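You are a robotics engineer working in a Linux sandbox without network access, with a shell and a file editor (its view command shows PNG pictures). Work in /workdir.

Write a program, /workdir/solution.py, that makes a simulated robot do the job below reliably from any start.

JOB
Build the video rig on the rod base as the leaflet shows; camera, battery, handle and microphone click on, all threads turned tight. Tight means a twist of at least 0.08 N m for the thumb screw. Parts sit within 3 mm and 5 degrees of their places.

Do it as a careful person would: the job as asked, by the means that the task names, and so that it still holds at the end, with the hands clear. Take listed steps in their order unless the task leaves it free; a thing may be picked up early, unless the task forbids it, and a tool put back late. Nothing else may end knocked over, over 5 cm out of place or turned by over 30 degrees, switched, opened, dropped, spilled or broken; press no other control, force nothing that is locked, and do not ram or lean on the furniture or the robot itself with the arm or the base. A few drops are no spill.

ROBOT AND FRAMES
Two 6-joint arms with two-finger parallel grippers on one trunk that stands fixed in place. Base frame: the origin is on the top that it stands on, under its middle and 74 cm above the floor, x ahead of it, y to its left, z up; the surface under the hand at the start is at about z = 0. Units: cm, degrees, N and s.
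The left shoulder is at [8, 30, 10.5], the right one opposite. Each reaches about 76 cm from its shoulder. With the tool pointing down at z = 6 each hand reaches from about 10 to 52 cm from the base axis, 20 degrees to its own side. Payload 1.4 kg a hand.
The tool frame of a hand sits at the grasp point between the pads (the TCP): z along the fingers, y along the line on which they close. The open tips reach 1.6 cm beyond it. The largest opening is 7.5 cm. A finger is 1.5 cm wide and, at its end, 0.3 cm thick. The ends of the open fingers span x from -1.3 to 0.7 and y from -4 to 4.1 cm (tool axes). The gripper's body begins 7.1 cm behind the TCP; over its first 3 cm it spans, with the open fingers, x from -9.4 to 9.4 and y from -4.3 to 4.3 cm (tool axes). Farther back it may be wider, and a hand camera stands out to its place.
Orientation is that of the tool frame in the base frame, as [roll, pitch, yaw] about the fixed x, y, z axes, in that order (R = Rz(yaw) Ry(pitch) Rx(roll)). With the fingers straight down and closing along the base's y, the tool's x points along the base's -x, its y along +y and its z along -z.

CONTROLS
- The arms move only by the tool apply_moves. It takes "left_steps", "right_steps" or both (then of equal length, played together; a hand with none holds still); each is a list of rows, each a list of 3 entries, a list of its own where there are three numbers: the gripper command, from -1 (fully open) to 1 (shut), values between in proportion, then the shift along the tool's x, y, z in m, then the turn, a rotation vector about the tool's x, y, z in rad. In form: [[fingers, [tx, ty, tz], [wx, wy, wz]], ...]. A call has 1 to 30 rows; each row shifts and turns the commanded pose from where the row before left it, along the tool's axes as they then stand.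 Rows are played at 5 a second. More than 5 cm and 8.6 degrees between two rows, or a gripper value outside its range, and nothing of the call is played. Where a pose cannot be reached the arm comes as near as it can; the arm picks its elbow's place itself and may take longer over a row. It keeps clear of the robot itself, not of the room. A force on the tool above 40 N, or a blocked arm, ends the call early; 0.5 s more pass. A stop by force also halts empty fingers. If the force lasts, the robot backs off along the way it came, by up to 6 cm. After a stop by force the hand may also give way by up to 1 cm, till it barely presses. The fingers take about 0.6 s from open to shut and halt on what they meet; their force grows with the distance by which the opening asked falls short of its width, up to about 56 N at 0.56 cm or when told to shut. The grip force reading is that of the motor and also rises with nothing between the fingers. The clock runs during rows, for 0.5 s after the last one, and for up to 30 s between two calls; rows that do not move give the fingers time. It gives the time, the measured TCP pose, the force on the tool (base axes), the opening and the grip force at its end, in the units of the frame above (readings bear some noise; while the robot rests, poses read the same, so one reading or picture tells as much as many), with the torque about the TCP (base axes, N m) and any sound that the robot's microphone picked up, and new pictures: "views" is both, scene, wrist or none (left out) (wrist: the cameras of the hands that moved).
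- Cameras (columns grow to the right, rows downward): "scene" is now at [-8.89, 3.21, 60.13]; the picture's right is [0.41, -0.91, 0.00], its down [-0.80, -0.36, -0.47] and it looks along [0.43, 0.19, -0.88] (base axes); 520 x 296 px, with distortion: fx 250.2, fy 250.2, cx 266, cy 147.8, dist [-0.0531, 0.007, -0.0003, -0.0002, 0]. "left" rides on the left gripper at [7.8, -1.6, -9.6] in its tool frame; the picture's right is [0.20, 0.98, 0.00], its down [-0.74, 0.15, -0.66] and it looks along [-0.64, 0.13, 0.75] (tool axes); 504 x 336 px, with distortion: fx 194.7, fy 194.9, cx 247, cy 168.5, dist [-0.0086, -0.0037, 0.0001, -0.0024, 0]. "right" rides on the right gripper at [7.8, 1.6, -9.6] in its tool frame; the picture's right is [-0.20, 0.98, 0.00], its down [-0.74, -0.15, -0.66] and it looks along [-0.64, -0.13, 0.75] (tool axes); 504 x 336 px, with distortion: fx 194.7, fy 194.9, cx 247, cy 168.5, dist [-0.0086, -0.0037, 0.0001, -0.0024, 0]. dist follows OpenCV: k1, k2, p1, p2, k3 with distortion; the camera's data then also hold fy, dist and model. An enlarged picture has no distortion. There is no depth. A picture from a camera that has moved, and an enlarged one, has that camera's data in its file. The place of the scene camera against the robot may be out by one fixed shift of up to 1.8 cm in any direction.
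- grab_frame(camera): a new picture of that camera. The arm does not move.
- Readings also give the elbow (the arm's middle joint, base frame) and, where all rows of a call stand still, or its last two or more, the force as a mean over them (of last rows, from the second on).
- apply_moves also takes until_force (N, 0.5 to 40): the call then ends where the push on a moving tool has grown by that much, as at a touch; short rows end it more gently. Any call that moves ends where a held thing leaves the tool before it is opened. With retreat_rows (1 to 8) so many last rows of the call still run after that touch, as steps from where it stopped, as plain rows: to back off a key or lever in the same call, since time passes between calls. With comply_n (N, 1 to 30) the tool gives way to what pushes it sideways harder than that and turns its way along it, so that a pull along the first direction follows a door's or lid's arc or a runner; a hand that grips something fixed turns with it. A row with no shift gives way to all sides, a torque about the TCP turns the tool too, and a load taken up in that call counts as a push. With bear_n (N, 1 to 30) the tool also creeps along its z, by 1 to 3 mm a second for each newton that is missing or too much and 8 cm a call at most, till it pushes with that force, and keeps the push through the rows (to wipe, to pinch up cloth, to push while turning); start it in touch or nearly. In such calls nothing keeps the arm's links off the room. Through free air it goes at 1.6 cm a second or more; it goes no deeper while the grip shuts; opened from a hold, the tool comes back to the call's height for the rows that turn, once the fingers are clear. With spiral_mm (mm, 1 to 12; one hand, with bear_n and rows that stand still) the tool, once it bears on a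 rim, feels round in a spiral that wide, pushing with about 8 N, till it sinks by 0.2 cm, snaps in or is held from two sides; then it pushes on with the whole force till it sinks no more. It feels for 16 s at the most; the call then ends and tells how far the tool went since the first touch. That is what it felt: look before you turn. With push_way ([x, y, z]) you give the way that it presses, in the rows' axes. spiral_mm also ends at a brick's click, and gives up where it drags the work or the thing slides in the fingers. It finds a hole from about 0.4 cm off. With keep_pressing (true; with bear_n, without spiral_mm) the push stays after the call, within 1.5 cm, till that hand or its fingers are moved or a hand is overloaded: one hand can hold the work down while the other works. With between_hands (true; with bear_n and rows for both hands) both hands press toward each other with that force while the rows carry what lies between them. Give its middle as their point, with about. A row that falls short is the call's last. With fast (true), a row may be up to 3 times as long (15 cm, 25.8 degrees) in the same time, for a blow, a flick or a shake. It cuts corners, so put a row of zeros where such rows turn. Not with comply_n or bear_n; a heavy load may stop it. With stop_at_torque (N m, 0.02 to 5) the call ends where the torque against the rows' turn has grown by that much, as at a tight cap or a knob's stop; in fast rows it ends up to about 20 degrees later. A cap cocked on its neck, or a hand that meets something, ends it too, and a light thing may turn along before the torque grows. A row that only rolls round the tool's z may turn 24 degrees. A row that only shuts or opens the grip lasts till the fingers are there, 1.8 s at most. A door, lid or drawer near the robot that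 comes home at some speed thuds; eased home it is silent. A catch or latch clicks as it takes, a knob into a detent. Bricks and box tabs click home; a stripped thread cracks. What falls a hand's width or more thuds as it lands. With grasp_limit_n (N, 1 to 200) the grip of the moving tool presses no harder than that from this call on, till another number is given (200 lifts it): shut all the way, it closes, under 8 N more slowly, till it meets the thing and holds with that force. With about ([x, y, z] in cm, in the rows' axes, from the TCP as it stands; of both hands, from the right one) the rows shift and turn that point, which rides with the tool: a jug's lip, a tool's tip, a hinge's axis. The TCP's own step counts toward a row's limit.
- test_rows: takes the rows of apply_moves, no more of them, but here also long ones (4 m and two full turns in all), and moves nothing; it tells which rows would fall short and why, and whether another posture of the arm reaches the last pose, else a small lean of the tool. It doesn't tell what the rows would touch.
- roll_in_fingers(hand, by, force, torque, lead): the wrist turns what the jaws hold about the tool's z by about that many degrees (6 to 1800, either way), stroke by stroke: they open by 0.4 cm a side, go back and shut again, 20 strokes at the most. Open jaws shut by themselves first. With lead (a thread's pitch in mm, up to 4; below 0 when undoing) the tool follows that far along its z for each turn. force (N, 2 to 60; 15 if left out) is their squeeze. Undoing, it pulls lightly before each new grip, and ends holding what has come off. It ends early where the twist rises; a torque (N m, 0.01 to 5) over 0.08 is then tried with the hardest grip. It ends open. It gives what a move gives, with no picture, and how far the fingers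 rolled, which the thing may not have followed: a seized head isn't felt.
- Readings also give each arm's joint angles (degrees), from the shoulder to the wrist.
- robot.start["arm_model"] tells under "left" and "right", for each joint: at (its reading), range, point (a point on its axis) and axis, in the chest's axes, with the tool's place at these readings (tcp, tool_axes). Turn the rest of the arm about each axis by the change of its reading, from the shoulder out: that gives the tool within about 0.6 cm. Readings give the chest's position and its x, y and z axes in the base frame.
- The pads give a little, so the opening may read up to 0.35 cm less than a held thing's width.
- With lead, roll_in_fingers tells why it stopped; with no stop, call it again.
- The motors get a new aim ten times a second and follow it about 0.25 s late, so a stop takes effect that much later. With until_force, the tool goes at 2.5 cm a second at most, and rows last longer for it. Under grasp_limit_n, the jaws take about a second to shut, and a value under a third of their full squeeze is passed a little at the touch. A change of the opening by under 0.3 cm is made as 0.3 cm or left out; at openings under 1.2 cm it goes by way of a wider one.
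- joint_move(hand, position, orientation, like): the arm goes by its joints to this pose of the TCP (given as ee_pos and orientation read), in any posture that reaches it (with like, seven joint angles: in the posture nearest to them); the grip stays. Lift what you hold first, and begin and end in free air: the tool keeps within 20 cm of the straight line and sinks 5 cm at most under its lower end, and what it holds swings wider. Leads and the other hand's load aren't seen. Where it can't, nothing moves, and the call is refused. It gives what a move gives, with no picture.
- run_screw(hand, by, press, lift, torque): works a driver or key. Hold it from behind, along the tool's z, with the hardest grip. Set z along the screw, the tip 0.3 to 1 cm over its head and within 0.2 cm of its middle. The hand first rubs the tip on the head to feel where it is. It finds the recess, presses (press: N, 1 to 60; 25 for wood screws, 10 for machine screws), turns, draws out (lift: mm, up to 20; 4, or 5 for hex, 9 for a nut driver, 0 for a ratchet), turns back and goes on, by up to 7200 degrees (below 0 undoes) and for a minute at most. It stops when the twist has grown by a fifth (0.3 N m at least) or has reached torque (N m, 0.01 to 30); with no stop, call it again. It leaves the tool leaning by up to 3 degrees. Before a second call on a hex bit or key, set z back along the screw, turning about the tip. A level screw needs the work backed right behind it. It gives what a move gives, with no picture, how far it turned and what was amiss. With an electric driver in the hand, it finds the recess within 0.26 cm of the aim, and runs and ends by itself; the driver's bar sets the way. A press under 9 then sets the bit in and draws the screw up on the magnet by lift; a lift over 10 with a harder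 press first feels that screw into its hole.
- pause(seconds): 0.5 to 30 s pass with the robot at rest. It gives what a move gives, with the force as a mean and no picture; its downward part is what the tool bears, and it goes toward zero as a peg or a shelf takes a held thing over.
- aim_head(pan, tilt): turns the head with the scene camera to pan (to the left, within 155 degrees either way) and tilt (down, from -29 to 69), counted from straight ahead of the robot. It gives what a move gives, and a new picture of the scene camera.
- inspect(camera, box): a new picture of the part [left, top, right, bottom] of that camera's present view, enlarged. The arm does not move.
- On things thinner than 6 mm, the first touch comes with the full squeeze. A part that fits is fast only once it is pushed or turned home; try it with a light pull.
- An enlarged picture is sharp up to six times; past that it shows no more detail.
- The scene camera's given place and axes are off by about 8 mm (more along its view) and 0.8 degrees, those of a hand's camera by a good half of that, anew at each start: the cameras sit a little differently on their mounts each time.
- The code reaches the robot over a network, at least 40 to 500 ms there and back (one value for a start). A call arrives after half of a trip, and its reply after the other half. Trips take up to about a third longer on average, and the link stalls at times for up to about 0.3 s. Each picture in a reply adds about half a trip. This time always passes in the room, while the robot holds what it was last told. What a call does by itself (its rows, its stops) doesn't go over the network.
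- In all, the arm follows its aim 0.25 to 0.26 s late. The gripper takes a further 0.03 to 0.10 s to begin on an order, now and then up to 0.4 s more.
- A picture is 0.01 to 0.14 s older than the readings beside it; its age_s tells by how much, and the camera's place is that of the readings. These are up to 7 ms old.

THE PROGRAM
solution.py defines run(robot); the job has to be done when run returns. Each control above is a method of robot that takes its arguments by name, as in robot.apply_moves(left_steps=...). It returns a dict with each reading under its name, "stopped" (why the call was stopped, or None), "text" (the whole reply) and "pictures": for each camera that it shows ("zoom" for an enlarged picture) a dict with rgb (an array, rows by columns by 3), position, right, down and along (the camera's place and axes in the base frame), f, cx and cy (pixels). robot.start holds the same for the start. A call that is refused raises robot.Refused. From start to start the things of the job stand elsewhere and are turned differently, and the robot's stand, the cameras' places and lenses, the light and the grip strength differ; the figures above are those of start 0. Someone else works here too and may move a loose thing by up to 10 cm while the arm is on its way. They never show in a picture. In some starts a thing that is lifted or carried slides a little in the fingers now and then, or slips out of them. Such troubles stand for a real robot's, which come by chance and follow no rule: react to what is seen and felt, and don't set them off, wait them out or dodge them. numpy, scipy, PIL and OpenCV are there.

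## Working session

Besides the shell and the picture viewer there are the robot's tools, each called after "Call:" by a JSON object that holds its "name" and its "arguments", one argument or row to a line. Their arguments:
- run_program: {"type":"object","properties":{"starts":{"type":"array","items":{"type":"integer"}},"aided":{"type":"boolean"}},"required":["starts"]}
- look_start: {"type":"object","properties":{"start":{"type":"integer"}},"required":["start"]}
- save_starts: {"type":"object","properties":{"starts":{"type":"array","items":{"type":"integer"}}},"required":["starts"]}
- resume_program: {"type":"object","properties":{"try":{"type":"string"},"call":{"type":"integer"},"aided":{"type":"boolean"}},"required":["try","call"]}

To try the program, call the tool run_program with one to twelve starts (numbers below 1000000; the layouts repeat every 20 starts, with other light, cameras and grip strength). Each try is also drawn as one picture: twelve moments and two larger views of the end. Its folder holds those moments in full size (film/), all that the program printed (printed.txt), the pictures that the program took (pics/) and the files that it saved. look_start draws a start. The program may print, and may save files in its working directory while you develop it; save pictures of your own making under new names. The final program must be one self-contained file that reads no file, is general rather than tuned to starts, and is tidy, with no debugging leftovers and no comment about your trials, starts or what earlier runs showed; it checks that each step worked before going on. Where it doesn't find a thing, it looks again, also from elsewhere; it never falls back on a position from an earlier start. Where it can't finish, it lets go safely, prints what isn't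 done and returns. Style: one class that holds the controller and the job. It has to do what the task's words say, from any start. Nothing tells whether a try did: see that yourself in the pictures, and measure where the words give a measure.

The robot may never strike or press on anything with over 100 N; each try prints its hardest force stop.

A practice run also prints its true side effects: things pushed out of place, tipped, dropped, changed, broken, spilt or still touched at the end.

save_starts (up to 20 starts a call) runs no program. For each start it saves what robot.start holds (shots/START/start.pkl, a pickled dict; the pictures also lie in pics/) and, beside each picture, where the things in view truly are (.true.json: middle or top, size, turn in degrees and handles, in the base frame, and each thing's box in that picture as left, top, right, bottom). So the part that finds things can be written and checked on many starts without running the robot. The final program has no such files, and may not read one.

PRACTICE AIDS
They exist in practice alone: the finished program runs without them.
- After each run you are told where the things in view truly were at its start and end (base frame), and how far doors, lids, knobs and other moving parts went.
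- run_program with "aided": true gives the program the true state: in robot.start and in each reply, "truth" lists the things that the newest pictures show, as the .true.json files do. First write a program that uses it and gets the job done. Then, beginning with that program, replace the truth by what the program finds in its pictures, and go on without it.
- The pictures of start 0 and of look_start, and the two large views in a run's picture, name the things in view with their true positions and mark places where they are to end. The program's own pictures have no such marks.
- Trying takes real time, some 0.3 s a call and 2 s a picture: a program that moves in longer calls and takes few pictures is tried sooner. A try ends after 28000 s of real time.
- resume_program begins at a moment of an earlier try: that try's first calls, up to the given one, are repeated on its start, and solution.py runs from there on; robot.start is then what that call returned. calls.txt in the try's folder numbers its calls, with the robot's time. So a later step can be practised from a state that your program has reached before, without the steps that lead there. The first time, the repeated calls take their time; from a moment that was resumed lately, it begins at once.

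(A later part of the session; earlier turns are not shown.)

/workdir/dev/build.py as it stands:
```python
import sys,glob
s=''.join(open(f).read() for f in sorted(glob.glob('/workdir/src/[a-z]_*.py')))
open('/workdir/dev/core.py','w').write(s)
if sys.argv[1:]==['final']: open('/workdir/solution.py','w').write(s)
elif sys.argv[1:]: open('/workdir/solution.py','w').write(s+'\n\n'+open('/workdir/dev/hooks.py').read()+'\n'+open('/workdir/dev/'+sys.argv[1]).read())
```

```bash
cd /workdir/dev; cat blind.py; cat x5.py; cat hooks.py
```

```text
# a stand-in robot with ideal motions and grey pictures, to walk the code's paths for exceptions
import sys,os,pickle,traceback,io
src=open('/workdir/dev/core.py').read()+'\n'+open('/workdir/dev/hooks.py').read()
exec(compile(src,'sol','exec'))
class Blind:
    class Refused(Exception): pass
    def __init__(s,run,n):
        s.start=pickle.load(open('/workdir/shots/4/start.pkl','rb'))
        c=pickle.load(open(f'/workdir/runs/{run}/calls.pkl','rb'))
        s.r=dict([r for k,_,_,r in c if k<=n and 'left_ee_pos' in r][-1]);s.r.pop('truth',None);s.r.pop('heard',None);s.j=None;s.w=None
    def pic(s,camera):
        p=dict(s.start['pictures'][camera]);p['rgb']=np.full(np.shape(p['rgb']),120,np.uint8);return p
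    def grab_frame(s,camera): return dict(stopped=None,text='',pictures={camera:s.pic(camera)})
    def inspect(s,camera,box): return dict(stopped=None,text='',pictures={'zoom':s.pic(camera)})
    def roll_in_fingers(s,**k): return dict(s.r,stopped='rose to the torque')
    def apply_moves(s,left_steps=None,right_steps=None,**k):
        j=s.j;s.r=dict(s.r,stopped=None,text='',t=s.r['t']+1)
        for h,rows in zip(HANDS,(left_steps,right_steps)):
            if not rows: continue
            T=skeleton(h,j.aims[h])[2]
            for g,t,w in rows: T=T@from_twist(np.r_[100*np.array(t),w])
            q=solve_arm(h,T);q=q+torques(h,q,*j.burden(h))/STIFFNESS;T=skeleton(h,q)[2]
            a=q.copy();a[[0,4,5]]*=-SIDE[h];a[4]+=np.pi/2
            s.r[h+'_joint angles']=np.degrees(np.insert(a,2,0)).tolist();s.r[h+'_ee_pos']=T[:3,3].tolist();s.r[h+'_orientation']=Rotation.from_matrix(T[:3,:3]).as_euler('xyz',degrees=True).tolist()
            s.r[h+'_grip_width']=(1-g)/2*7.5 if g<1 else (j.doing[1].width-.1 if j.doing[1] else 0)
        return s.r
run,n,mode=sys.argv[1],int(sys.argv[2]),sys.argv[3]
os.makedirs('/tmp/blind'+mode,exist_ok=True);os.chdir('/tmp/blind'+mode)
r=Blind(run,n)
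class J(Dev):
    def prepare(s): pass
    def checkpoint(s,tag): s.log('CK',tag) if tag else None
    def report(s,*a,**k): pass
    if mode!='blind':
        def follow(s,views,name,slips,least=.6): return mode=='see' or s.rng.uniform()>.12
        def match(s,view,name,*a): return True
        def observe(s,*a): return None
        def push(s,*a): s.snaps=list(PRESS_POINTS).index(s.doing[0])+1
j=J(r,f'/workdir/runs/{run}/ck/{n}.pkl');r.j=j
for m in j.entered.values(): m.to.aside=np.zeros(3)
with contextlib.redirect_stdout(j.out): j.build()
print(mode,'left',j.steps_left(),getattr(j,'troubles',0))
def run(robot):
    import io, traceback
    j=Dev(robot);j.patience=14
    try:
        with contextlib.redirect_stdout(j.out): j.build()
    except BaseException: j.log('CRASH', traceback.format_exc()[-900:])
    finally: j.finish_log()
    print('left', j.steps_left()[:1], 'troubles', getattr(j, 'troubles', 0))
import pickle, os, time, sys, glob
np.set_printoptions(suppress=True, linewidth=170, precision=2)
class Tap:
    def __init__(s, robot):
        s.last = robot.start; s.r, s.n, s.log, s.start, s.Refused, s.truth, s.pics = robot, 0, [], robot.start, robot.Refused, {}, 0
        s.keep(robot.start)
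    def keep(s, r):
        for t in r.get('truth') or []:
            if 'centre' in t: s.truth.setdefault(t['name'], []).append(t)
    def __getattr__(s, name):
        def call(**k):
            r = getattr(s.r, name)(**k); s.n += 1; s.pics += len(r.get('pictures') or {})
            s.log.append((s.n, name, k, {a: b for a, b in r.items() if a not in ('pictures',)}))
            s.keep(r); s.last = r
            return r
        return call
def overlay(view, items, label, size=420):
    im = np.uint8(255 * (view.image.clip(0, 255) / 255) ** .7)
    im = cv2.resize(im, None, fx=2, fy=2, interpolation=cv2.INTER_CUBIC)[..., ::-1].copy()
    for px, f in items:
        for p, k in zip(px, f):
            cv2.circle(im, tuple(np.int32(((p + .5) * 2 - .5) * 8)), 10, (255, 255, 0) if k < 0 else (0, 255, 0) if k > .5 else (255, 0, 255), -1, cv2.LINE_AA, 3)
    cv2.putText(im, label[:70], (4, 22), 0, .7, (255, 0, 0), 2, cv2.LINE_AA)
    return im
class Dev(RigBuilder):
    verbose = 1
    def __init__(s, robot, resume=None):
        tap = Tap(robot); os.makedirs('ov', exist_ok=True); os.makedirs('ck', exist_ok=True)
        s.out = open('log.txt', 'w', buffering=1); s.t0 = time.time()
        if resume:
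            d = pickle.load(open(resume, 'rb')); tap.n = d.pop('n'); s.refuted = {}; s.handled = set(); s.__dict__.update(d); s.robot = tap
            s.lenses = {k: dict(v, rgb=np.zeros(v['rgb'], np.uint8)) if isinstance(v['rgb'], tuple) else v for k, v in s.lenses.items()}
            s.kinds = kinds_of_parts(); s.parts = {n: s.kinds[PARTS[n]] for n in s.parts if n != 'base'}
            s.stand = stand_shape(); s.keep_out = d.get('keep_out') or keep_out_shape(pickle.load(open('/workdir/dev/leaf.pkl', 'rb'))[int(resume.split('start')[1].split('/')[0]) % 20]); s.free_base(); s.troubles = 0
            s.building_room = shape([box(both(7), (-12, 27), (0, 20), "white")], 5)
        else: RigBuilder.__init__(s, tap)
    def log(s, *a): print(f"[{s.robot.n} {s.reply['t']:.0f}s {time.time()-s.t0:.0f}r]", *a, file=s.out)
    def checkpoint(s, tag):
        d = {k: v for k, v in s.__dict__.items() if k not in ('robot', 'kinds', 'bench', 'stand', 'furniture', 'building_room', 'out', 't0', 'quiet', 'trial')}
        d['parts'] = list(s.parts); d['n'] = s.robot.n
        d['lenses'] = {k: dict(v, rgb=np.shape(v['rgb'])) for k, v in s.lenses.items()}; d['reply'] = dict(s.reply, pictures={})
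        pickle.dump(d, open(f'ck/{s.robot.n}.pkl', 'wb'))
        if tag: s.log('CHECKPOINT', tag)
    def put(s, name, move):
        s.move, s.name = move, name; s.log('PUT', name, move.hand, move.to.step, to_twist(move.to.pose)); return RigBuilder.put(s, name, move)
    def pick(s, name, move):
        s.move, s.name = move, name; s.log('PICK', name, move.hand, 'w', move.width, 'grasp', move.grasp[:3, 3], move.grasp[:3, 2]); return RigBuilder.pick(s, name, move)
    def truth(s, word):
        return [(t['centre'], t['yaw'], t['tilt']) for t in s.robot.last.get('truth') or [] if word in t['name']]
    def finish_log(s):
        s.checkpoint('end')
        pickle.dump(s.robot.log, open('calls.pkl', 'wb')); s.log('END pics', s.robot.pics)
    def take(s, *a, **k):
        v = RigBuilder.take(s, *a, **k); v.n = s.robot.n; v.items = []; v.label = f'{v.n} {v.camera}'
        if v.camera in HANDS:
            d = np.linalg.norm(v.given[:3, 3] - (s.tool_reading(v.camera) @ frame((7.8, -1.6 * SIDE[v.camera], -9.6)))[:3, 3])
            if d > .2: s.log(f'  STILL MOVING {d:.2f}')
        return v
    trial = None
    def observe(s, view, name, *a, **k):
        if s.trial is not None:
            fit = RigBuilder.observe(s, view, name, *a, **k); s.trial.append((s.values, view, fit)); return fit
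        before = s.relation(name, view.camera + ' camera')[0]
        fit = RigBuilder.observe(s, view, name, *a, **k); s.report(view, name, fit, before); return fit
    def follow(s, views, name, slips, *a, **k):
        before = [s.relation(name, v.camera + ' camera')[0] for v in views]; s.trial = []
        try: seen = RigBuilder.follow(s, views, name, slips, *a, **k)
        finally: trial, s.trial = s.trial, None
        for v, b in zip(views, before):
            s.report(v, name, next((f for vals, w, f in trial if vals is s.values and w is v), None), b, ' SLIP' * (trial[0][0] is not s.values))
        return seen
    def report(s, view, name, fit, before, note=''):
        after = s.relation(name, view.camera + ' camera')[0]; m = s.model(name)
        d = np.linalg.norm(carry(after, m.middle[None]) - carry(before, m.middle[None]))
        if not hasattr(view, 'items'): view.items = []; view.n = s.robot.n; view.label = ''
        if fit:
            s.log(f'  see {view.camera}:{name} share {fit.share:.2f} n {fit.count} surprise {fit.surprise:.1f} moved {d:.2f}cm {apart(before, after)[1]:.1f}deg' + (f' colour {fit.colour:.2f}' if name in s.parts else '') + note)
            view.items.append((project(view, carry(after, fit.pieces.at)), fit.found))
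        else:
            pc = pieces_in_view(view, m, after, s.screen(view.camera, name))
            s.log(f'  see {view.camera}:{name} FAILED n {len(pc.at)}' + note); view.items.append((pc.pixel, np.full(len(pc.at), -1)))
        view.label += f' {name}' + ('' if fit else '!')
        if name not in ('bench',) or 'base' not in s.parts: cv2.imwrite(f'ov/{view.n:04d}.jpg', overlay(view, view.items, view.label))
    def identify(s, view, name, near, reach):
        ok = RigBuilder.identify(s, view, name, near, reach)
        s.log('identify', name, np.array(near), ok, to_twist(s.pose(name)) if ok else '')
        if not ok: cv2.imwrite(f'ov/{view.n:04d}.jpg', overlay(view, [], f'{view.n} no {name}'))
        return ok
    def set_fingers(s, *a, **k):
        if s.margin < 2: s.checkpoint('')
        s.quiet = True
        try: RigBuilder.set_fingers(s, *a, **k)
        finally: s.quiet = False
    quiet = False
    def push(s, hand, posture, forces):
        RigBuilder.push(s, hand, posture, forces); s.log('  push', forces[-1], s.reply[hand + '_contact_force'], s.pose(hand)[:3, 3], np.degrees(s.lag(hand)))
    def play(s, orders, **o):
        if s.margin < 2 and not s.quiet: s.checkpoint('')
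        try: return RigBuilder.play(s, orders, **o)
        finally:
            r = s.reply; extra = s.extra()
            for hand, (rows, aim) in orders.items():
                if s.verbose > 1 or o or extra or not np.any([row[1] for row in rows]): s.log('  play', hand, len(rows), {k: np.round(v, 2).tolist() for k, v in o.items()}, 'lag', np.degrees(s.lag(hand)), 'F', r[hand + '_contact_force'], 'w', r[hand + '_grip_width'], extra)
    def assume_lag(s, hand, lags):
        d = np.degrees(lags - s.lag(hand)); RigBuilder.assume_lag(s, hand, lags)
        if np.abs(d).max() > 1: s.log('  resync', hand, s.held(hand), d)
    def leave(s, name, move):
        try: RigBuilder.leave(s, name, move)
        finally: s.log('LEFT', name, to_twist(s.pose(name)), 'off', np.array(apart(s.pose(name), s.short_of(move.to, 0))), s.truth(name.rstrip(' 12').split()[-1 if 'filter' not in name else 0]))
    def fit(s, step):
        s.checkpoint('STEP ' + step); RigBuilder.fit(s, step); name = s.placed[step]
        s.log('DONE', step, name, f'error {s.error(name):.2f}', s.truth(name.rstrip(' 12').split()[-1 if 'filter' not in name else 0]))
    def persist(s, action, *arguments):
        def wrapped(*a):
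            try: action(*a)
            except (RuntimeError, ValueError, LookupError, s.robot.Refused) as e:
                import traceback; s.log('TROUBLE', '' if isinstance(e, RuntimeError) else 'BUG ' + traceback.format_exc()[-400:], e, [f.name for f in traceback.extract_tb(e.__traceback__)][1:]); s.checkpoint('trouble'); s.troubles = getattr(s, 'troubles', 0) + 1
                if s.troubles > s.patience: raise SystemError('patience')
                raise
        return RigBuilder.persist(s, wrapped, *arguments)
    patience = 99
    def recover(s, over):
        s.log('RECOVER', over)
        try: RigBuilder.recover(s, over)
        except (RuntimeError, ValueError, LookupError, s.robot.Refused) as e: s.log('TROUBLE IN RECOVER', repr(e)); raise
    def forget(s, name): s.log('FORGET', name); RigBuilder.forget(s, name)
    def extra(s): return [l for l in s.reply['text'].split('\n') if not l.startswith(('t:', 'left_', 'right_', 'chest', 'head', 'left joints', 'right joints', 'stops so far'))]
    def advance(s, name, place, gap, *a, **k):
        g = RigBuilder.advance(s, name, place, gap, *a, **k); h = s.parents[name]; t = s.short_of(place, g) @ inverse(s.values[name]); e = s.pose(h) @ inverse(t)
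        s.log(f'  advance to {gap:.2f} got {g:.2f} lag', np.degrees(s.lag(h)), 'F', s.reply[h + '_contact_force'], 'side', (s.pose(h) - t)[:3, 3], np.degrees(to_twist(e)[3:])); return g
    def verify(s, name):
        RigBuilder.verify(s, name); s.log('VERIFY', name, name in s.parts, to_twist(s.pose(name)), f'error {s.error(name):.2f}' if name in s.entered else '', s.truth(name.rstrip(' 12').split()[-1 if 'filter' not in name else 0]))
    def look_across(s, name, place):
        s.log('ACROSS', name); RigBuilder.look_across(s, name, place)
    def settle(s, hand, tool, tolerance, points=np.zeros((1, 3)), *a):
        n = s.robot.n; RigBuilder.settle(s, hand, tool, tolerance, points, *a); e = carry(s.pose(hand), points) - carry(tool, points)
        s.log(f'  settle in {s.robot.n-n}', e.mean(0), f'{np.linalg.norm(e, axis=1).max():.2f}')
    def route(s, hand, goal):
        t = time.time(); p = RigBuilder.route(s, hand, goal); s.log(f'  route {hand} {len(p)} nodes {time.time()-t:.1f}s to', np.degrees(goal).round()); return p
    def plan(s, name, *a, **k):
        t = time.time(); p = RigBuilder.plan(s, name, *a, **k)
        s.log(f'PLAN {name} {time.time()-t:.1f}s', show_plan(s, name, p)); return p
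def show_plan(j, name, p):
    if not p: return 'FAIL'
    lean = lambda T: int(np.degrees(np.arccos(-T[2, 2])))
    return f'{lean(j.pose(name) @ p[0].grasp)}>' + ' '.join(m.hand[0] + ('H' if m.to is None else ('' if m.to.final else 'S' if m.to.depth else 'T') + str(lean(m.to.pose @ m.turn @ m.grasp))) for m in p) + f':{p[0].total-REGRASP*len(p):.1f}'
```

```bash
cd /workdir; cat src/h_job.py
```

```text
    # ------------------------------------------------------------ the job

    def prepare(self):
        """Clear the view, find everything and learn the arms' errors."""
        for hand in HANDS:
            now = self.joints(hand)
            self.glide(hand, [now, raised(now), raised(parked(hand)), parked(hand)])
        self.find_bench()
        self.search(self.tiles(), self.missing())
        self.headroom = 7.0 * bool(self.missing())
        for hand in HANDS:
            self.calibrate(hand)
        self.margin, self.headroom = 1.5, 0.0
        self.free_base()
        self.look_around()

    def look_around(self):
        """Look from above with the hands' cameras for the parts that are still missing."""
        spots = np.array([(14, 2), (14, 26), (14, -22), (-3, -22), (-3, 28), (8, 44), (8, -36), (-12, 2), (2, 12), (2, -10)])
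        for name in set(self.missing()) & set(self.last_seen):
            spots = spots[np.argsort(np.linalg.norm(spots - self.last_seen[name][:2], axis=1))]
        for x, y in spots + self.rng.uniform(-2, 2, spots.shape):
            hand = "left" if y > self.values["stand"][1, 3] else "right"
            if not self.missing() or any(map(self.held, HANDS)):
                break
            self.park(other_hand(hand))
            self.headroom = 10.0
            try:
                seen = self.peer(hand, np.array([x, y, 1.0]), 30, [])
            finally:
                self.headroom = 0.0
            if seen:
                view = self.take(hand)
                self.observe_bench([view])
                self.search([view], self.missing())

    def survey(self):
        """Check that the loose parts still lie where they were, and find those that do not."""
        self.park(*HANDS)
        views = self.tiles()
        self.observe_bench(views, [(0.4, 3), (3, 12)])
        for name in self.loose():
            if self.shows("scene", name) > 0.5 and not any(self.match(view, name, 0.8) for view in views):
                self.doubt(name, 0.1, 1.0)
                if not self.regard(name, "scene", least=0.75):
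                    self.forget(name)
        self.search(views, self.missing())
        if self.last_seen:
            self.look_around()
            self.last_seen = {}

    def bring(self, name, goals, moves=None):
        """Take a part to one of its goals, planning anew after each grasp."""
        for count in range(12):
            moves = moves if moves and not count else self.plan(name, goals)
            if not moves:
                raise RuntimeError(f"no way to move the {name}")
            self.doing = name, moves[0]
            if self.parents[name] != moves[0].hand:
                self.pick(name, moves[0])
            elif moves[0].to is None:
                self.doing = name, moves[1]
                self.hand_over(name, moves[1])
            elif self.put(name, moves[0]) and moves[0].to.final:
                return
        raise RuntimeError(f"the {name} took too many grasps")

    def set_aside(self, name):
        self.bring(name, self.free_places(name, final=True))

    def goal(self, step):
        kind, carrier, at, way = STEPS[step]
        return make_place(frame(at), unit(way), np.linalg.norm(way), self.pose(carrier), final=True, carrier=carrier,
                          step=step, steepness=-0.999 if kind == "screw" else 0.5)

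    def fetch(self, step):
        """Bring the handiest part for a step to its place, after clearing what is in its way."""
        def spares():
            return [name for name in self.parts if PARTS.get(name) == STEPS[step][0] and name not in self.entered]
        for name in filter(None, map(self.held, HANDS)):
            if name not in spares() or self.in_the_way(name, self.goal(step)):
                self.set_aside(name)
        if not spares():
            self.park(*HANDS)
            self.look_around()
        for attempt in range(7):
            names = [name for name in spares() if self.parents[name] in HANDS] or spares()
            if not names:
                raise RuntimeError(f"the {step} was not found")
            goal = self.goal(step)
            plans = {name: self.plan(name, [goal]) for name in names}
            name = min(names, key=lambda name: plans[name][0].total if plans[name] else np.inf)
            blockers = self.in_the_way(name, goal)
            if plans[name] and not blockers:
                return self.bring(name, [goal], plans[name])
            if self.parents[name] in HANDS:
                self.set_aside(name)
            elif attempt == 0 and not blockers:
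                self.verify(name)
            else:
                near = self.neighbours(name, goal)
                blockers = blockers or [other for other in near if self.plan(name, [goal], [other])][:1]
                other = next((other for other in blockers + near if self.plan(other, self.free_places(other, final=True))), None)
                if other is None:
                    break
                self.set_aside(other)
        raise RuntimeError(f"no way to bring the {step} to its place")

    def verify(self, name):
        """Make sure where a part lies, or give it up as lost."""
        self.doubt(name, 0.4, 4)
        if not self.confirm(name) or name not in self.entered and not self.lies_steadily(name):
            self.forget(name)
        elif name not in self.entered:
            self.ground(name)
        elif self.gap(name, self.entered[name].to) > self.entered[name].to.depth + 0.2:
            del self.entered[name]

    def error(self, name):
        """How far a part is from its place, as a share of what is allowed; a long guide sees to the sides."""
        place = self.entered[name].to
        axis, pose, goal = self.parts[name].axis, self.pose(name), self.short_of(place, 0)
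        angle = apart(pose, goal)[1] if axis is None else np.degrees(np.linalg.norm((pose - goal)[:3, axis]))
        distance = np.linalg.norm(self.middle(name) - self.middle(name, goal))
        return max(distance / (0.6 if place.depth > 2 else 0.3), angle / 5,
                   abs(self.gap(name, place)) / WIDEST_GAPS.get(PARTS[name], 0.3))

    def adjust(self, name):
        """Take hold of a part that is in its opening again, till it sits where it should."""
        move, allowance = self.entered[name], -0.04
        for _ in range(4):
            if self.parents[name] not in HANDS:
                if self.error(name) < 0.7 and (PARTS[name] != "screw" or name in self.tight):
                    return
                self.doing, move.to.aside = (name, move), np.zeros(3)
                self.seize(name, move)
            self.finish(name, move.to, allowance)
            self.leave(name, move)
            allowance = np.clip(allowance - 0.5 * self.gap(name, move.to), -0.4, 0.4)
        if self.error(name) > 1.3:
            raise RuntimeError(f"the {name} does not sit in its place")

    def click_on(self, name):
        """Press a part that stands on its seat till it has snapped in."""
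        move, tried = self.entered[name], []
        if self.parents[name] in HANDS:
            self.finish(name, move.to)
            self.leave(name, move)
        while not self.clicked(name):
            if len(tried) == 3 or self.error(name) > 2:
                del self.entered[name]
                raise RuntimeError(f"the {name} did not click on")
            self.click(name, tried)

    def fit(self, step):
        """Do one step of the leaflet, or what is left of it."""
        def begun():
            return next((name for name, move in self.entered.items() if move.to.step == step), None)
        if begun() is None:
            self.survey()
            self.fetch(step)
        name = begun()
        if name in PRESS_POINTS:
            self.click_on(name)
        else:
            self.adjust(name)
        self.placed[step], self.doing = name, (None, None)

    def blame(self, name, move):
        """Make the grasp that was in use, and those like it, dearer for later plans."""
        distance, angle = apart(self.parts[name].spins[:, None] @ move.grasp, self.parts[name].grasps)
        self.mishaps[name] = self.mishaps.get(name, 0) + 1.2 * np.any((distance < 1.5) & (angle < 17), 0)
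        if self.parents[name] == other_hand(move.hand):
            self.fumbles.append(name)

    def close_to(self, name, place):
        return place is not None and apart(self.pose(name), self.short_of(place, 0))[0] < place.depth + 2

    def check_hold(self, hand, move):
        """Grip again; a part that is gone may have dropped into its place, or else is lost."""
        name = self.held(hand)
        self.set_fingers(hand, 0, grasp_limit_n=200)
        if self.opening(hand) > EMPTY:
            self.doubt(name, 0.3, 5)
            self.review(name, hand)
        elif self.close_to(name, move.to) and move.to.step:
            self.entered[name] = move
            self.release(name, move.to)
        else:
            self.forget(name)

    def recover(self, start_over):
        """After a mishap, stop pushing, get clear, and see where the part in question is."""
        name, move = self.doing
        if name in self.parts:
            self.blame(name, move)
        for hand in filter(self.held, HANDS):
            self.check_hold(hand, move)
        self.relax(*HANDS)
        for hand in filter(self.idle, HANDS):
            self.set_fingers(hand, min(self.opening(hand) + 1.0, WIDEST))
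            with contextlib.suppress(RuntimeError):
                self.withdraw(hand)
        if name in self.parts and self.parents[name] not in HANDS:
            self.verify(name)
        elif name in self.parts and (name not in self.entered or start_over and move.to.depth > 2):
            if self.close_to(name, move.to):
                self.retreat(name, move.to)
            if start_over:
                self.set_aside(name)

    def persist(self, action, *arguments):
        """Try something a few times, recovering in between; tells whether it worked."""
        for attempt in range(9):
            try:
                if attempt:
                    self.recover(attempt % 2 == 0)
                action(*arguments)
                return True
            except (RuntimeError, ValueError, LookupError, self.robot.Refused) as trouble:
                print(f"Trouble: {trouble}.")
        return False

    def look_over(self):
        """See the parts that are only slid on once more, and take up the steps of those that have shifted again."""
        self.park(*HANDS)
        for name in ("hood", "green filter", "orange filter"):
            if name in self.parts:
                self.verify(name)
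            if name not in self.entered or self.error(name) > 0.8:
                self.placed.pop(name, None)

    def stand_down(self):
        """Set down what the hands hold and take them clear."""
        for name in filter(None, map(self.held, HANDS)):
            if name in self.entered:
                self.leave(name, self.entered[name])
            else:
                self.set_aside(name)
        self.park(*HANDS)

    def let_go(self):
        """As a last resort, lower what is still held as far as there is room, and open the fingers."""
        for hand in filter(self.held, HANDS):
            name = self.held(hand)
            joints = self.joints_for(hand, shifted(self.pose(hand), -np.outer(np.arange(0.4, 40, 0.4), Z)))
            free = (leeway(joints) > 0) & (self.room(hand, joints, self.opening(hand), (), self.load(hand)) > 0.05)
            if free[0]:
                self.drive(hand, joints[np.cumsum(~free) == 0])
            self.set_fingers(hand, self.parts[name].opening(self.opening(hand)))
            self.attach(name, "bench")
            self.withdraw(hand)
        self.park(*HANDS)

    def steps_left(self):
        return [step for step in STEPS if step not in self.placed]

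    def build(self):
        going, looks_left = self.persist(self.prepare), {"battery": 2, None: 3}
        while going and self.steps_left():
            going = self.persist(self.fit, self.steps_left()[0])
            coming = next(iter(self.steps_left()), None)
            if going and looks_left.get(coming):
                looks_left[coming] -= 1
                self.persist(self.look_over)
        if not self.persist(self.stand_down):
            with contextlib.suppress(RuntimeError, self.robot.Refused):
                self.let_go()
        print("Not done: " + ", ".join(self.steps_left()) + "." if self.steps_left() else "The rig is built.")


def run(robot):
    RigBuilder(robot).build()
```

```bash
cd /workdir/dev; python3 build.py x5.py; ls ../runs/049_start1/ck | sort -n | head -20 | tr '\n' ' '; grep -n "CHECKPOINT" ../runs/049_start1/log.txt | head -20
```

```text
49.pkl 50.pkl 54.pkl 55.pkl 56.pkl 58.pkl 60.pkl 61.pkl 62.pkl 63.pkl 64.pkl 65.pkl 68.pkl 69.pkl 70.pkl 74.pkl 78.pkl 79.pkl 80.pkl 81.pkl 60:[49 158s 310r] CHECKPOINT STEP far rod
129:[94 258s 441r] CHECKPOINT STEP near rod
249:[167 396s 614r] CHECKPOINT STEP far thumb screw
459:[318 819s 1071r] CHECKPOINT STEP near thumb screw
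675:[470 1243s 1751r] CHECKPOINT STEP lens support
754:[521 1342s 1894r] CHECKPOINT STEP camera
873:[603 1513s 2149r] CHECKPOINT STEP hood
1000:[681 1657s 2368r] CHECKPOINT STEP green filter
1072:[725 1744s 2475r] CHECKPOINT STEP orange filter
1184:[783 1856s 2631r] CHECKPOINT STEP battery
1302:[863 2021s 2800r] CHECKPOINT STEP handle
1395:[921 2146s 2914r] CHECKPOINT STEP microphone
1568:[1020 2364s 3118r] CHECKPOINT end
```

```bash
cd /workdir/dev; (timeout 540 python3 blind.py 049_start1 49 see 2>&1 | tail -5) & (timeout 540 python3 blind.py 049_start1 49 flaky 2>&1 | tail -5) & wait; for m in see flaky; do grep -c TROUBLE /tmp/blind$m/log.txt; grep "BUG\|CRASH" /tmp/blind$m/log.txt | head; grep "DONE" /tmp/blind$m/log.txt | cut -c1-80; done
```

```text
flaky left ['far rod', 'near rod', 'far thumb screw', 'near thumb screw', 'lens support', 'camera', 'hood', 'green filter', 'orange filter', 'battery', 'handle', 'microphone'] 9
see left ['far rod', 'near rod', 'far thumb screw', 'near thumb screw', 'lens support', 'camera', 'hood', 'green filter', 'orange filter', 'battery', 'handle', 'microphone'] 9
9
9
```

```bash
cd /workdir/dev; cut -c1-220 /tmp/blindsee/log.txt | grep -v "resync" | head -40
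```

```text
[49 158s 5r] CK STEP far rod
[49 158s 5r]   route right 2 nodes 0.1s to [-120.   25.   65.   55.    0.    0.]
[50 159s 5r]   play right 30 {} lag [-0.  0. -0.  0. -0. -0.] F [0.6, 1.5, 0.9] w 7.5 ['']
[51 160s 5r]   play right 29 {} lag [ 0.  0. -0.  0. -0.  0.] F [0.6, 1.5, 0.9] w 7.5 ['']
[53 160s 7r] PLAN rod 1 2.1s 0>l0:1.9
[53 160s 10r] PLAN rod 2 2.6s 2>l7:1.3
[53 160s 10r] PICK rod 2 left w 1.5 grasp [0.   1.63 0.99] [-0.   -0.13 -0.99]
[54 161s 10r]   play left 1 {} lag [-0.  0. -0.  0. -0. -0.] F [-0.4, -1.0, -0.2] w 2.6 ['']
[54 161s 10r]   route left 2 nodes 0.1s to [ 12.  35.  74.  72.  -2. -85.]
[55 162s 10r]   play left 20 {} lag [-0. -0.  0. -0.  0. -0.] F [-0.4, -1.0, -0.2] w 2.6 ['']
[56 163s 10r]   play left 20 {} lag [-0. -0.  0. -0.  0. -0.] F [-0.4, -1.0, -0.2] w 2.6 ['']
[57 163s 10r]   STILL MOVING 19.34
[58 164s 10r]   play left 7 {} lag [-0.  0. -0.  0.  0. -0.] F [-0.4, -1.0, -0.2] w 2.6 ['']
[59 164s 10r]   STILL MOVING 20.10
[60 165s 10r]   play left 7 {} lag [ 0. -0.  0.  0.  0.  0.] F [-0.4, -1.0, -0.2] w 2.6 ['']
[61 166s 10r]   play left 10 {} lag [ 0.  0. -0. -0.  0.  0.] F [-0.4, -1.0, -0.2] w 2.6 ['']
[61 166s 10r]   settle in 1 [-0. -0.  0.] 0.00
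[62 167s 10r]   play left 1 {'grasp_limit_n': 200} lag [ 0. -0.  0.  0. -0.  0.] F [-0.4, -1.0, -0.2] w 1.4 ['']
[63 168s 10r]   play left 2 {} lag [ 0.  0. -0.  0.  0.  0.] F [-0.4, -1.0, -0.2] w 1.4 ['']
[64 169s 10r]   play left 11 {} lag [-0.  0. -0.  0. -0. -0.] F [-0.4, -1.0, -0.2] w 1.4 ['']
[65 169s 10r]   STILL MOVING 19.36
[66 169s 12r] PLAN rod 2 2.3s 2>l7:0.1
[66 169s 12r] PUT rod 2 left far rod [ 3.  10.5  3.   0.   0.   0. ]
[66 169s 13r]   route left 8 nodes 0.9s to [-13.   4. 121.  55.   8.  77.]
[67 170s 13r]   play left 22 {} lag [ 0.  0. -0.  0.  0.  0.] F [-0.4, -1.0, -0.2] w 1.2999999999999998 ['']
[68 171s 13r]   play left 21 {} lag [-0. -0.  0.  0. -0. -0.] F [-0.4, -1.0, -0.2] w 1.2999999999999998 ['']
[69 172s 13r]   play left 21 {} lag [-0. -0.  0.  0.  0. -0.] F [-0.4, -1.0, -0.2] w 1.2999999999999998 ['']
[70 172s 13r]   STILL MOVING 10.80
[71 172s 13r]   STILL MOVING 10.80
[73 173s 13r]   play left 10 {} lag [-0.  0.  0. -0. -0. -0.] F [-0.4, -1.0, -0.2] w 1.2999999999999998 ['']
[73 173s 13r]   settle in 1 [-0.  0. -0.] 0.00
[74 173s 13r]   STILL MOVING 10.30
[75 173s 13r]   STILL MOVING 10.30
[77 174s 13r]   play left 10 {} lag [-0. -0.  0.  0. -0.  0.] F [-0.4, -1.0, -0.2] w 1.2999999999999998 ['']
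[77 174s 13r]   settle in 1 [-0.  0. -0.] 0.00
[78 175s 13r]   play left 14 {} lag [ 0. -0.  0.  0.  0.  0.] F [-0.4, -1.0, -0.2] w 1.2999999999999998 ['']
[78 175s 13r]   advance to 4.85 got 4.85 lag [ 0. -0.  0.  0.  0.  0.] F [-0.4, -1.0, -0.2] side [-0. -0. -0.] [0.   0.01 0.  ]
[79 176s 13r]   play left 11 {} lag [-0.  0. -0.  0. -0. -0.] F [-0.4, -1.0, -0.2] w 1.2999999999999998 ['']
[79 176s 13r]   advance to 4.20 got 4.20 lag [-0.  0. -0.  0. -0. -0.] F [-0.4, -1.0, -0.2] side [-0. -0. -0.] [0.   0.01 0.  ]
[80 177s 13r]   play left 1 {'grasp_limit_n': 6} lag [-0.  0. -0.  0. -0. -0.] F [-0.4, -1.0, -0.2] w 1.2999999999999998 ['']
```

```bash
cd /workdir/dev; grep TROUBLE /tmp/blindsee/log.txt | cut -c1-250; cat ../src/g_hands.py
```

```text
[163 237s 15r] TROUBLE  the rod 2 does not sit in its place ['fit', 'fit', 'adjust']
[242 293s 16r] TROUBLE  the rod 2 does not sit in its place ['fit', 'fit', 'adjust']
[321 349s 17r] TROUBLE  the rod 2 does not sit in its place ['fit', 'fit', 'adjust']
[400 405s 18r] TROUBLE  the rod 2 does not sit in its place ['fit', 'fit', 'adjust']
[479 461s 19r] TROUBLE  the rod 2 does not sit in its place ['fit', 'fit', 'adjust']
[558 517s 20r] TROUBLE  the rod 2 does not sit in its place ['fit', 'fit', 'adjust']
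[637 573s 21r] TROUBLE  the rod 2 does not sit in its place ['fit', 'fit', 'adjust']
[716 629s 22r] TROUBLE  the rod 2 does not sit in its place ['fit', 'fit', 'adjust']
[795 685s 23r] TROUBLE  the rod 2 does not sit in its place ['fit', 'fit', 'adjust']

    # ------------------------------------------------------------ taking and leaving

    def regard(self, name, *cameras, carrier=None, least=0.6):
        """Look closely at a part and at what is around it; tells whether the part was seen."""
        views = [self.take(camera, self.outline_of(name, 2.0), 6.0 if camera == "scene" else 3.0) for camera in cameras]
        self.observe_bench(views)
        for other in {carrier, self.parents[name]} & set(PARTS) & set(self.parts):
            self.doubt(other, 0.02, 0.1)
            self.follow(views, other, SLIPS[:1])
        carried = self.parents[name] in HANDS and name not in self.entered
        return self.follow(views, name, SLIPS if carried else SLIPS[:2], least)

    def review(self, name, hand, carrier=None):
        """Look at a part and its place with a hand's camera and the head's; tells whether the part was seen."""
        self.observe_bench([self.take(hand)])
        return self.regard(name, hand, "scene", carrier=carrier)

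    def confirm(self, name):
        """Look at a part with the free hands' cameras, from several sides if need be; tells whether it was seen.

        A loose part that does not show as expected is looked for afresh around there.
        """
        middle, used = self.middle(name), []
        for hand in sorted(2 * HANDS, key=lambda hand: SIDE[hand] * (self.values["stand"][1, 3] - middle[1])):
            if self.held(hand) or not self.peer(hand, middle, 23, used):
                continue
            if self.regard(name, hand, "scene", least=0.7) and self.regard(name, hand, least=0.75):
                return True
            if name not in self.entered and self.shows(hand, name) > 0.6:
                self.refuted[name] = carry(self.pose(name), self.model(name).solids[self.parts[name].key].middle[None])[0]
                self.forget(name)
                self.search([self.take(hand)], [name])
                return name in self.parts and self.regard(name, hand, "scene")
        self.park(*HANDS)
        return self.regard(name, "scene", least=0.75)

    def seize(self, name, move):
        """Close a hand on a part."""
        hand, kind = move.hand, self.parts[name]

        def tool(back):
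            return self.pose(name) @ move.grasp @ frame(-back * Z)
        self.set_fingers(hand, kind.opening(move.width))
        self.travel(hand, self.joints_for(hand, tool(APPROACH), 16))
        for back in (2.0, 0.0):
            self.doubt(name, 0.1, 0.5)
            before = tool(0)
            if not self.regard(name, hand, *{self.parents[name]} & set(HANDS)) or max(np.divide(apart(before, tool(0)), (1.5, 20))) > 1:
                raise RuntimeError(f"the {name} is not where it was")
            self.slide(hand, self.within_reach(hand, tool(back), 8), 0.6, 16)
        self.settle(hand, self.within_reach(hand, tool(0), 8), 0.1)
        self.set_fingers(hand, 0, grasp_limit_n=200)
        self.handled.add(name)
        if self.opening(hand) < EMPTY or abs(self.opening(hand) + 0.1 - move.width) > 0.3 + 0.05 * move.width:
            self.set_fingers(hand, kind.opening(move.width))
            raise RuntimeError(f"the fingers did not close on the {name}")
        self.attach(name, hand)
        offset = to_twist(self.values[name] @ move.grasp) * [1, 0, 1, 0, 1, 0]
        play = (0.02, 0.15) if kind.firm else (0.1, 2)
        self.add(name, hand, from_twist(offset) @ inverse(move.grasp), looseness(kind, np.eye(4), *play))
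        self.doubt(name, 0.1, 2)

    def pick(self, name, move):
        """Take a part from where it lies or from the other hand."""
        giver = self.parents[name]
        self.seize(name, move)
        if giver in HANDS:
            self.relax(*HANDS)
            self.set_fingers(giver, self.parts[name].opening(self.opening(giver) + 0.1))
            self.withdraw(giver)
        else:
            self.relax(move.hand)
            self.slide(move.hand, shifted(self.pose(move.hand), 3.5 * Z), 0.6, 16)
        self.doubt(name, 0.1, 1.5)
        self.regard(name, move.hand, giver if giver in HANDS else "scene")

    def withdraw(self, hand):
        self.slide(hand, self.pose(hand) @ frame(-APPROACH * Z), 0.8, 16)

    def hand_over(self, name, move):
        """Hold a part out and take it with the other hand."""
        giver = self.parents[name]
        self.travel(giver, self.meeting(name, giver, inverse(self.values[name]), move.grasp))
        self.doubt(name, 0.15, 2.5)
        self.regard(name, giver, "scene")
        self.pick(name, move)

    def short_of(self, place, gap):
        """The pose of a part that is so many cm short of a place."""
        return self.pose(place.carrier) @ shifted(place.offset, gap * place.out)

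    def gap(self, name, place):
        """How many cm a part is short of a place."""
        return (self.middle(name, self.relation(name, place.carrier)[0]) - self.middle(name, place.offset)) @ place.out

    def tool_at(self, name, place, gap):
        """The tool's pose that sets a held part straight before its place, which is near by."""
        if apart(self.pose(name), self.short_of(place, gap))[1] > 12:
            raise RuntimeError(f"the {name} has turned in the fingers")
        return shifted(self.short_of(place, gap), place.aside) @ inverse(self.values[name])

    def front(self, name, place):
        """The points of a part that go first into a place."""
        points = self.model(name).points
        ahead = points @ (place.out @ place.offset[:3, :3])
        return points[ahead < ahead.min() + 0.3]

    def line_up(self, name, place, gap, tolerance):
        """Bring the front of a held part right before its opening."""
        self.settle(self.parents[name], self.tool_at(name, place, place.depth + gap), tolerance,
                    carry(self.values[name], self.front(name, place)), place.out)

    def advance(self, name, place, gap, step):
        """Ease a held part toward its place, and give the gap that is left."""
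        hand = self.parents[name]
        self.shake(hand, self.line(hand, self.tool_at(name, place, gap), step), 1.4, 5)
        return self.gap(name, place)

    def has_slid(self, name, hold):
        return max(np.divide(apart(hold, inverse(self.values[name])), (0.6, 6))) > 1

    def present(self, name, place):
        """Carry a part to just before its place; tells whether it still lies in the fingers as planned."""
        hand, hold = self.parents[name], inverse(self.values[name])
        self.travel(hand, self.joints_for(hand, self.short_of(place, place.depth + 1.5) @ hold))
        self.doubt(name, 0.15, 2.5)
        self.review(name, hand, place.carrier)
        if self.has_slid(name, hold):
            return False
        self.line_up(name, place, 0.7, 1.0)
        if not self.review(name, hand, place.carrier) and place.depth:
            raise RuntimeError(f"the {name} is not to be seen in the fingers")
        return True

    def look_across(self, name, place):
        """Have the other hand's camera look at a part and its opening from the side."""
        hand = self.parents[name]
        point = carry(self.pose(name), self.front(name, place)).mean(0)
        along = unit(point - self.pose(hand + " camera")[:3, 3])
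        if any(self.peer(other_hand(hand), point, reach, [], along) for reach in (23, 28, 33)):
            self.observe_bench([self.take(other_hand(hand))])
            self.regard(name, other_hand(hand), hand, "scene", carrier=place.carrier)
            self.park(other_hand(hand))

    def enter(self, name, place):
        """Ease the front of a held part into its opening; where it catches, look again and try beside that.

        Tells whether it is in, or else has to be taken anew.
        """
        hand, hold, first = self.parents[name], inverse(self.values[name]), unit(np.cross(place.out, X))
        stages = [(0.65, min(0.3, place.depth / 4))] + [(1.3, 0.75)] * int(place.depth > 2)
        for attempt, radius in enumerate(3 * [0] + 3 * [0.13] + 3 * [0.2]):
            angle = np.radians(120 * attempt + 60 * (attempt // 6))
            place.aside = radius * (np.cos(angle) * first + np.sin(angle) * np.cross(place.out, first))
            self.line_up(name, place, 0.35, 0.06)
            if all(self.advance(name, place, place.depth - push, 0.2) < place.depth - need for push, need in stages):
                return True
            self.relax(hand)
            self.doubt(name, 0.05, 1.5)
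            self.review(name, hand, place.carrier)
            self.retreat(name, place)
            if self.has_slid(name, hold):
                return False
            if attempt in (1, 4):
                self.doubt(name, 0.1, 1.0)
                self.look_across(name, place)
        raise RuntimeError(f"the {name} did not go in")

    def retreat(self, name, place):
        """Draw a held part straight out of its opening."""
        hand, left = self.parents[name], place.depth + 0.6 - self.gap(name, place)
        if left > 0:
            self.shake(hand, self.line(hand, shifted(self.pose(hand), left * unit(place.way)), 0.4), 1.4, 5)
        self.entered.pop(name, None)

    def put(self, name, move):
        """Set a held part down at a place, or fit it there; tells whether it got so far."""
        self.relabel(name, move.turn)
        move.grasp = move.turn @ move.grasp
        move.to.aside = np.zeros(3)
        if not self.present(name, move.to) or move.to.depth and not self.enter(name, move.to):
            return False
        if move.to.step:
            self.entered[name] = move
        self.finish(name, move.to)
        self.leave(name, move)
        return True

    def finish(self, name, place, allowance=-0.04):
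        """Take a part that has entered its place the rest of the way."""
        kind = PARTS[name] if place.step else None
        if kind == "screw":
            return self.screw_in(name, place)
        if place.depth > 2 and not self.deepen(name, place):
            return
        if kind in ("support", "hood"):
            aim = allowance
            for _ in range(5):
                self.advance(name, place, aim, 0.4)
                self.doubt(name, 0.03, 0.3)
                self.regard(name, self.parents[name], "scene")
                if abs(self.gap(name, place) - allowance) < 0.07:
                    break
                aim = np.clip(aim - self.gap(name, place) + allowance, allowance - 1, allowance + 1)
        else:
            self.advance(name, place, -0.8 if kind == "rod" else -0.3 if place.depth else -0.45, 0.5)

    def deepen(self, name, place):
        """Feed a part in bit by bit; where it sticks, ease off and see how it lies.

        Tells whether it is all but home, or else had better be let go and taken again.
        """
        hand, stalls = self.parents[name], 0
        if PARTS[name] in ("rod", "green", "orange"):
            self.set_fingers(hand, 0, grasp_limit_n=6)
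        for _ in range(12):
            aim = max(self.gap(name, place) - 1.3, 0)
            stalls = stalls + 1 if self.advance(name, place, aim, 0.4) > aim + 0.6 else 0
            if stalls:
                self.relax(hand)
                self.doubt(name, 0.1, 2.0)
                self.review(name, hand, place.carrier)
                if stalls > 1 and PARTS[name] == "rod" and self.gap(name, place) < place.depth - 1.2:
                    return False
                self.advance(name, place, min(self.gap(name, place) + 0.5, place.depth - 0.6), 0.3)
            elif aim < 0.4:
                return True
        raise RuntimeError(f"the {name} sticks")

    def release(self, name, place):
        """Take it that a part now rests at a place, where it may have sunk in."""
        gap = min(self.gap(name, place), 0.2 if place.out[2] else np.inf)
        pose = shifted(place.offset, gap * place.out)
        play = (0.04 + 0.2 * place.out, 0.7) if place.depth > 2 else (0.15, 2.5)
        self.add(name, place.carrier, pose, looseness(self.parts[name], pose, *play))

    def leave(self, name, move):
        """Let go of a part at its place and see where it has come to rest."""
        hand = move.hand
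        if self.held(hand):
            self.release(name, move.to)
            self.relax(hand)
            self.set_fingers(hand, 0, grasp_limit_n=3)
            self.set_fingers(hand, self.parts[name].opening(move.width))
        self.withdraw(hand)
        if not self.review(name, hand):
            raise RuntimeError(f"the {name} did not stay where it was put")
        if not move.to.depth:
            self.ground(name)
            if not self.lies_steadily(name):
                raise RuntimeError(f"the {name} has toppled")

    # ------------------------------------------------------------ fastening

    def screw_in(self, name, place):
        """Run a thumb screw down stroke by stroke, then have its twist measured."""
        hand, kind = self.parents[name], self.parts[name]
        turns = frame(axes=turn(2, np.radians(np.arange(0, 360, 7.5))) @ turn(1, np.pi))
        for stroke in range(30):
            seat = self.short_of(place, 0)[:3, 3]
            middle = seat * [1, 1, 0] + (self.pose(name)[2, 3] + 1.85) * Z
            postures = self.joints_for(hand, shifted(turns, middle))
            order = np.argsort(postures[:, 5])
            free = (leeway(postures[order]) > 3) & (self.room(hand, postures[order], 3.0, [name]) > 0.3)
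            now = np.abs(postures[order, 5] - self.joints(hand)[5]).argmin()
            free[now] = True
            order = order[free & (np.cumsum(~free) == np.cumsum(~free)[now])][:30]
            self.drive(hand, postures[order][postures[order, 5] <= self.joints(hand)[5] + 0.07][::-1])
            self.set_fingers(hand, 0, grasp_limit_n=20)
            path = self.joints_for(hand, shifted(turns[order], middle - np.outer(np.linspace(0.1, 0.25, len(order)), Z)))
            rows = self.rows(hand, path, np.sign(np.gradient(path, axis=0)) * FRICTION_LAG)
            resisted = self.play({hand: rows}, stop_at_torque=0.1) or self.lag(hand)[5] > np.radians(1)
            if stroke == 0:
                self.add(name, "base", shifted(place.offset, (middle - seat - 1.85) * Z), looseness(kind, np.eye(4), 0.05, 2))
            self.set_fingers(hand, 3.0)
            self.doubt(name, 0.1, 2.5)
            if not self.regard(name, hand):
                raise RuntimeError(f"the {name} is not in its hole")
            if self.gap(name, place) < (0.15 if resisted else 0) and self.tighten(hand, postures[order]):
                return self.tight.add(name)
        raise RuntimeError(f"the {name} did not come tight")

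    def tighten(self, hand, postures):
        """Tells whether the twist rose well above what counts as tight."""
        now = np.abs(postures[:, 5] - self.joints(hand)[5]).argmin()
        self.drive(hand, postures[np.linspace(now, len(postures) // 3, abs(now - len(postures) // 3) + 1).astype(int)])
        self.settle(hand, self.values["stand"] @ skeleton(hand, postures[len(postures) // 3])[2] @ self.values[hand], 0.1)
        reply = self.note(self.robot.roll_in_fingers(hand=hand, by=120, force=15, torque=0.14, lead=0.8))
        self.aims[hand] = self.motors[hand]
        self.set_fingers(hand, 3.0, grasp_limit_n=200)
        return "rose to the torque" in (reply["stopped"] or "")

    def pressing_pose(self, name, spot, tried):
        """The hand and the tool's pose that set the lowest corner of the fingertips on a spot and bend the arm least."""
        yaw, lean, side = np.radians(corners(np.arange(-180, 180, 15), np.arange(-45, 46, 5), np.arange(-45, 46, 5))).T
        axes = turn(2, yaw) @ turn(1, np.pi - lean) @ turn(0, side)
        tips = FINGERTIP - TIP_CORNER * np.clip(4 * axes[:, 2], -1, 1)
        tools, offers = frame(spot - np.einsum("nij,nj->ni", axes, tips), axes), []
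        for hand in HANDS:
            joints, above = self.joints_for(hand, tools), self.joints_for(hand, shifted(tools, 2.5 * Z))
            lags = lags_for(hand, joints, 30)
            costs = np.degrees(np.abs(lags).max(1)) + 40 * (1 + axes[:, 2, 2])
            costs += 2 * np.linalg.norm(above - self.joints(hand), axis=1) + 30 * tried.count(hand)
            order = np.argsort(costs)
            order = order[np.min([leeway(at[order]) for at in (joints, above, joints + lags)], 0) > 0.5][:150]
            if len(order):
                clear = ((self.room(hand, joints[order], 0.0, [name], None, 1.0, True) > 0.6)
                         & (self.room(hand, self.joints_for(hand, shifted(tools[order], 0.3 * Z)), 0.0, (), None, 1.0, True) > 0.12))
                offers += [(costs[index], hand, tools[index]) for index in order[clear][:1]]
        if not offers:
            raise RuntimeError(f"no way to press on the {name}")
        return min(offers, key=lambda offer: offer[0])[1:]

    def clicked(self, name):
        """Whether as many snaps have been heard as there are parts that click on, up to this one."""
        return self.snaps > list(PRESS_POINTS).index(name)

    def click(self, name, tried):
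        """Press a part straight down with the fingertips, harder and harder, till it is heard to snap."""
        hand, tool = self.pressing_pose(name, carry(self.pose(name), np.array([PRESS_POINTS[name]]))[0], tried)
        tried.append(hand)
        held_at = inverse(self.pose(name)) @ tool
        self.travel(hand, self.joints_for(hand, shifted(tool, 2.5 * Z)))
        self.set_fingers(hand, 0, grasp_limit_n=200)
        self.review(name, hand)
        tool = self.pose(name) @ held_at
        self.settle(hand, shifted(tool, 0.6 * Z), 0.1, FINGERTIP[None], Z)
        self.shake(hand, self.line(hand, shifted(tool, -0.8 * Z), 0.3), 1.4, 5)
        posture, touch, force = self.joints(hand), self.pose(hand), 4
        while not self.clicked(name) and force < 34 and np.linalg.norm((self.pose(hand) - touch)[:2, 3]) < 1.0:
            self.push(hand, posture, np.r_[np.linspace(force, force + 5, 4), 2 * [force + 5]])
            force += 5
        self.push(hand, posture, np.linspace(force, 0, 8))
        self.slide(hand, shifted(self.pose(hand), 2.5 * Z), 0.6, 16)
        self.doubt(name, 0.15, 1.0)
        if not self.review(name, hand) and not self.clicked(name):
            raise RuntimeError(f"the {name} did not stay on its seat")

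    def push(self, hand, posture, forces):
        lags = np.outer(forces, lags_for(hand, posture, 1))
        lags *= np.minimum(1, np.where(lags > 0, UPPER - posture, posture - LOWER).clip(0.01) / np.abs(lags).clip(1e-6)).min(1)[:, None]
        self.play({hand: self.rows(hand, np.array(len(forces) * [posture]), lags)})
```

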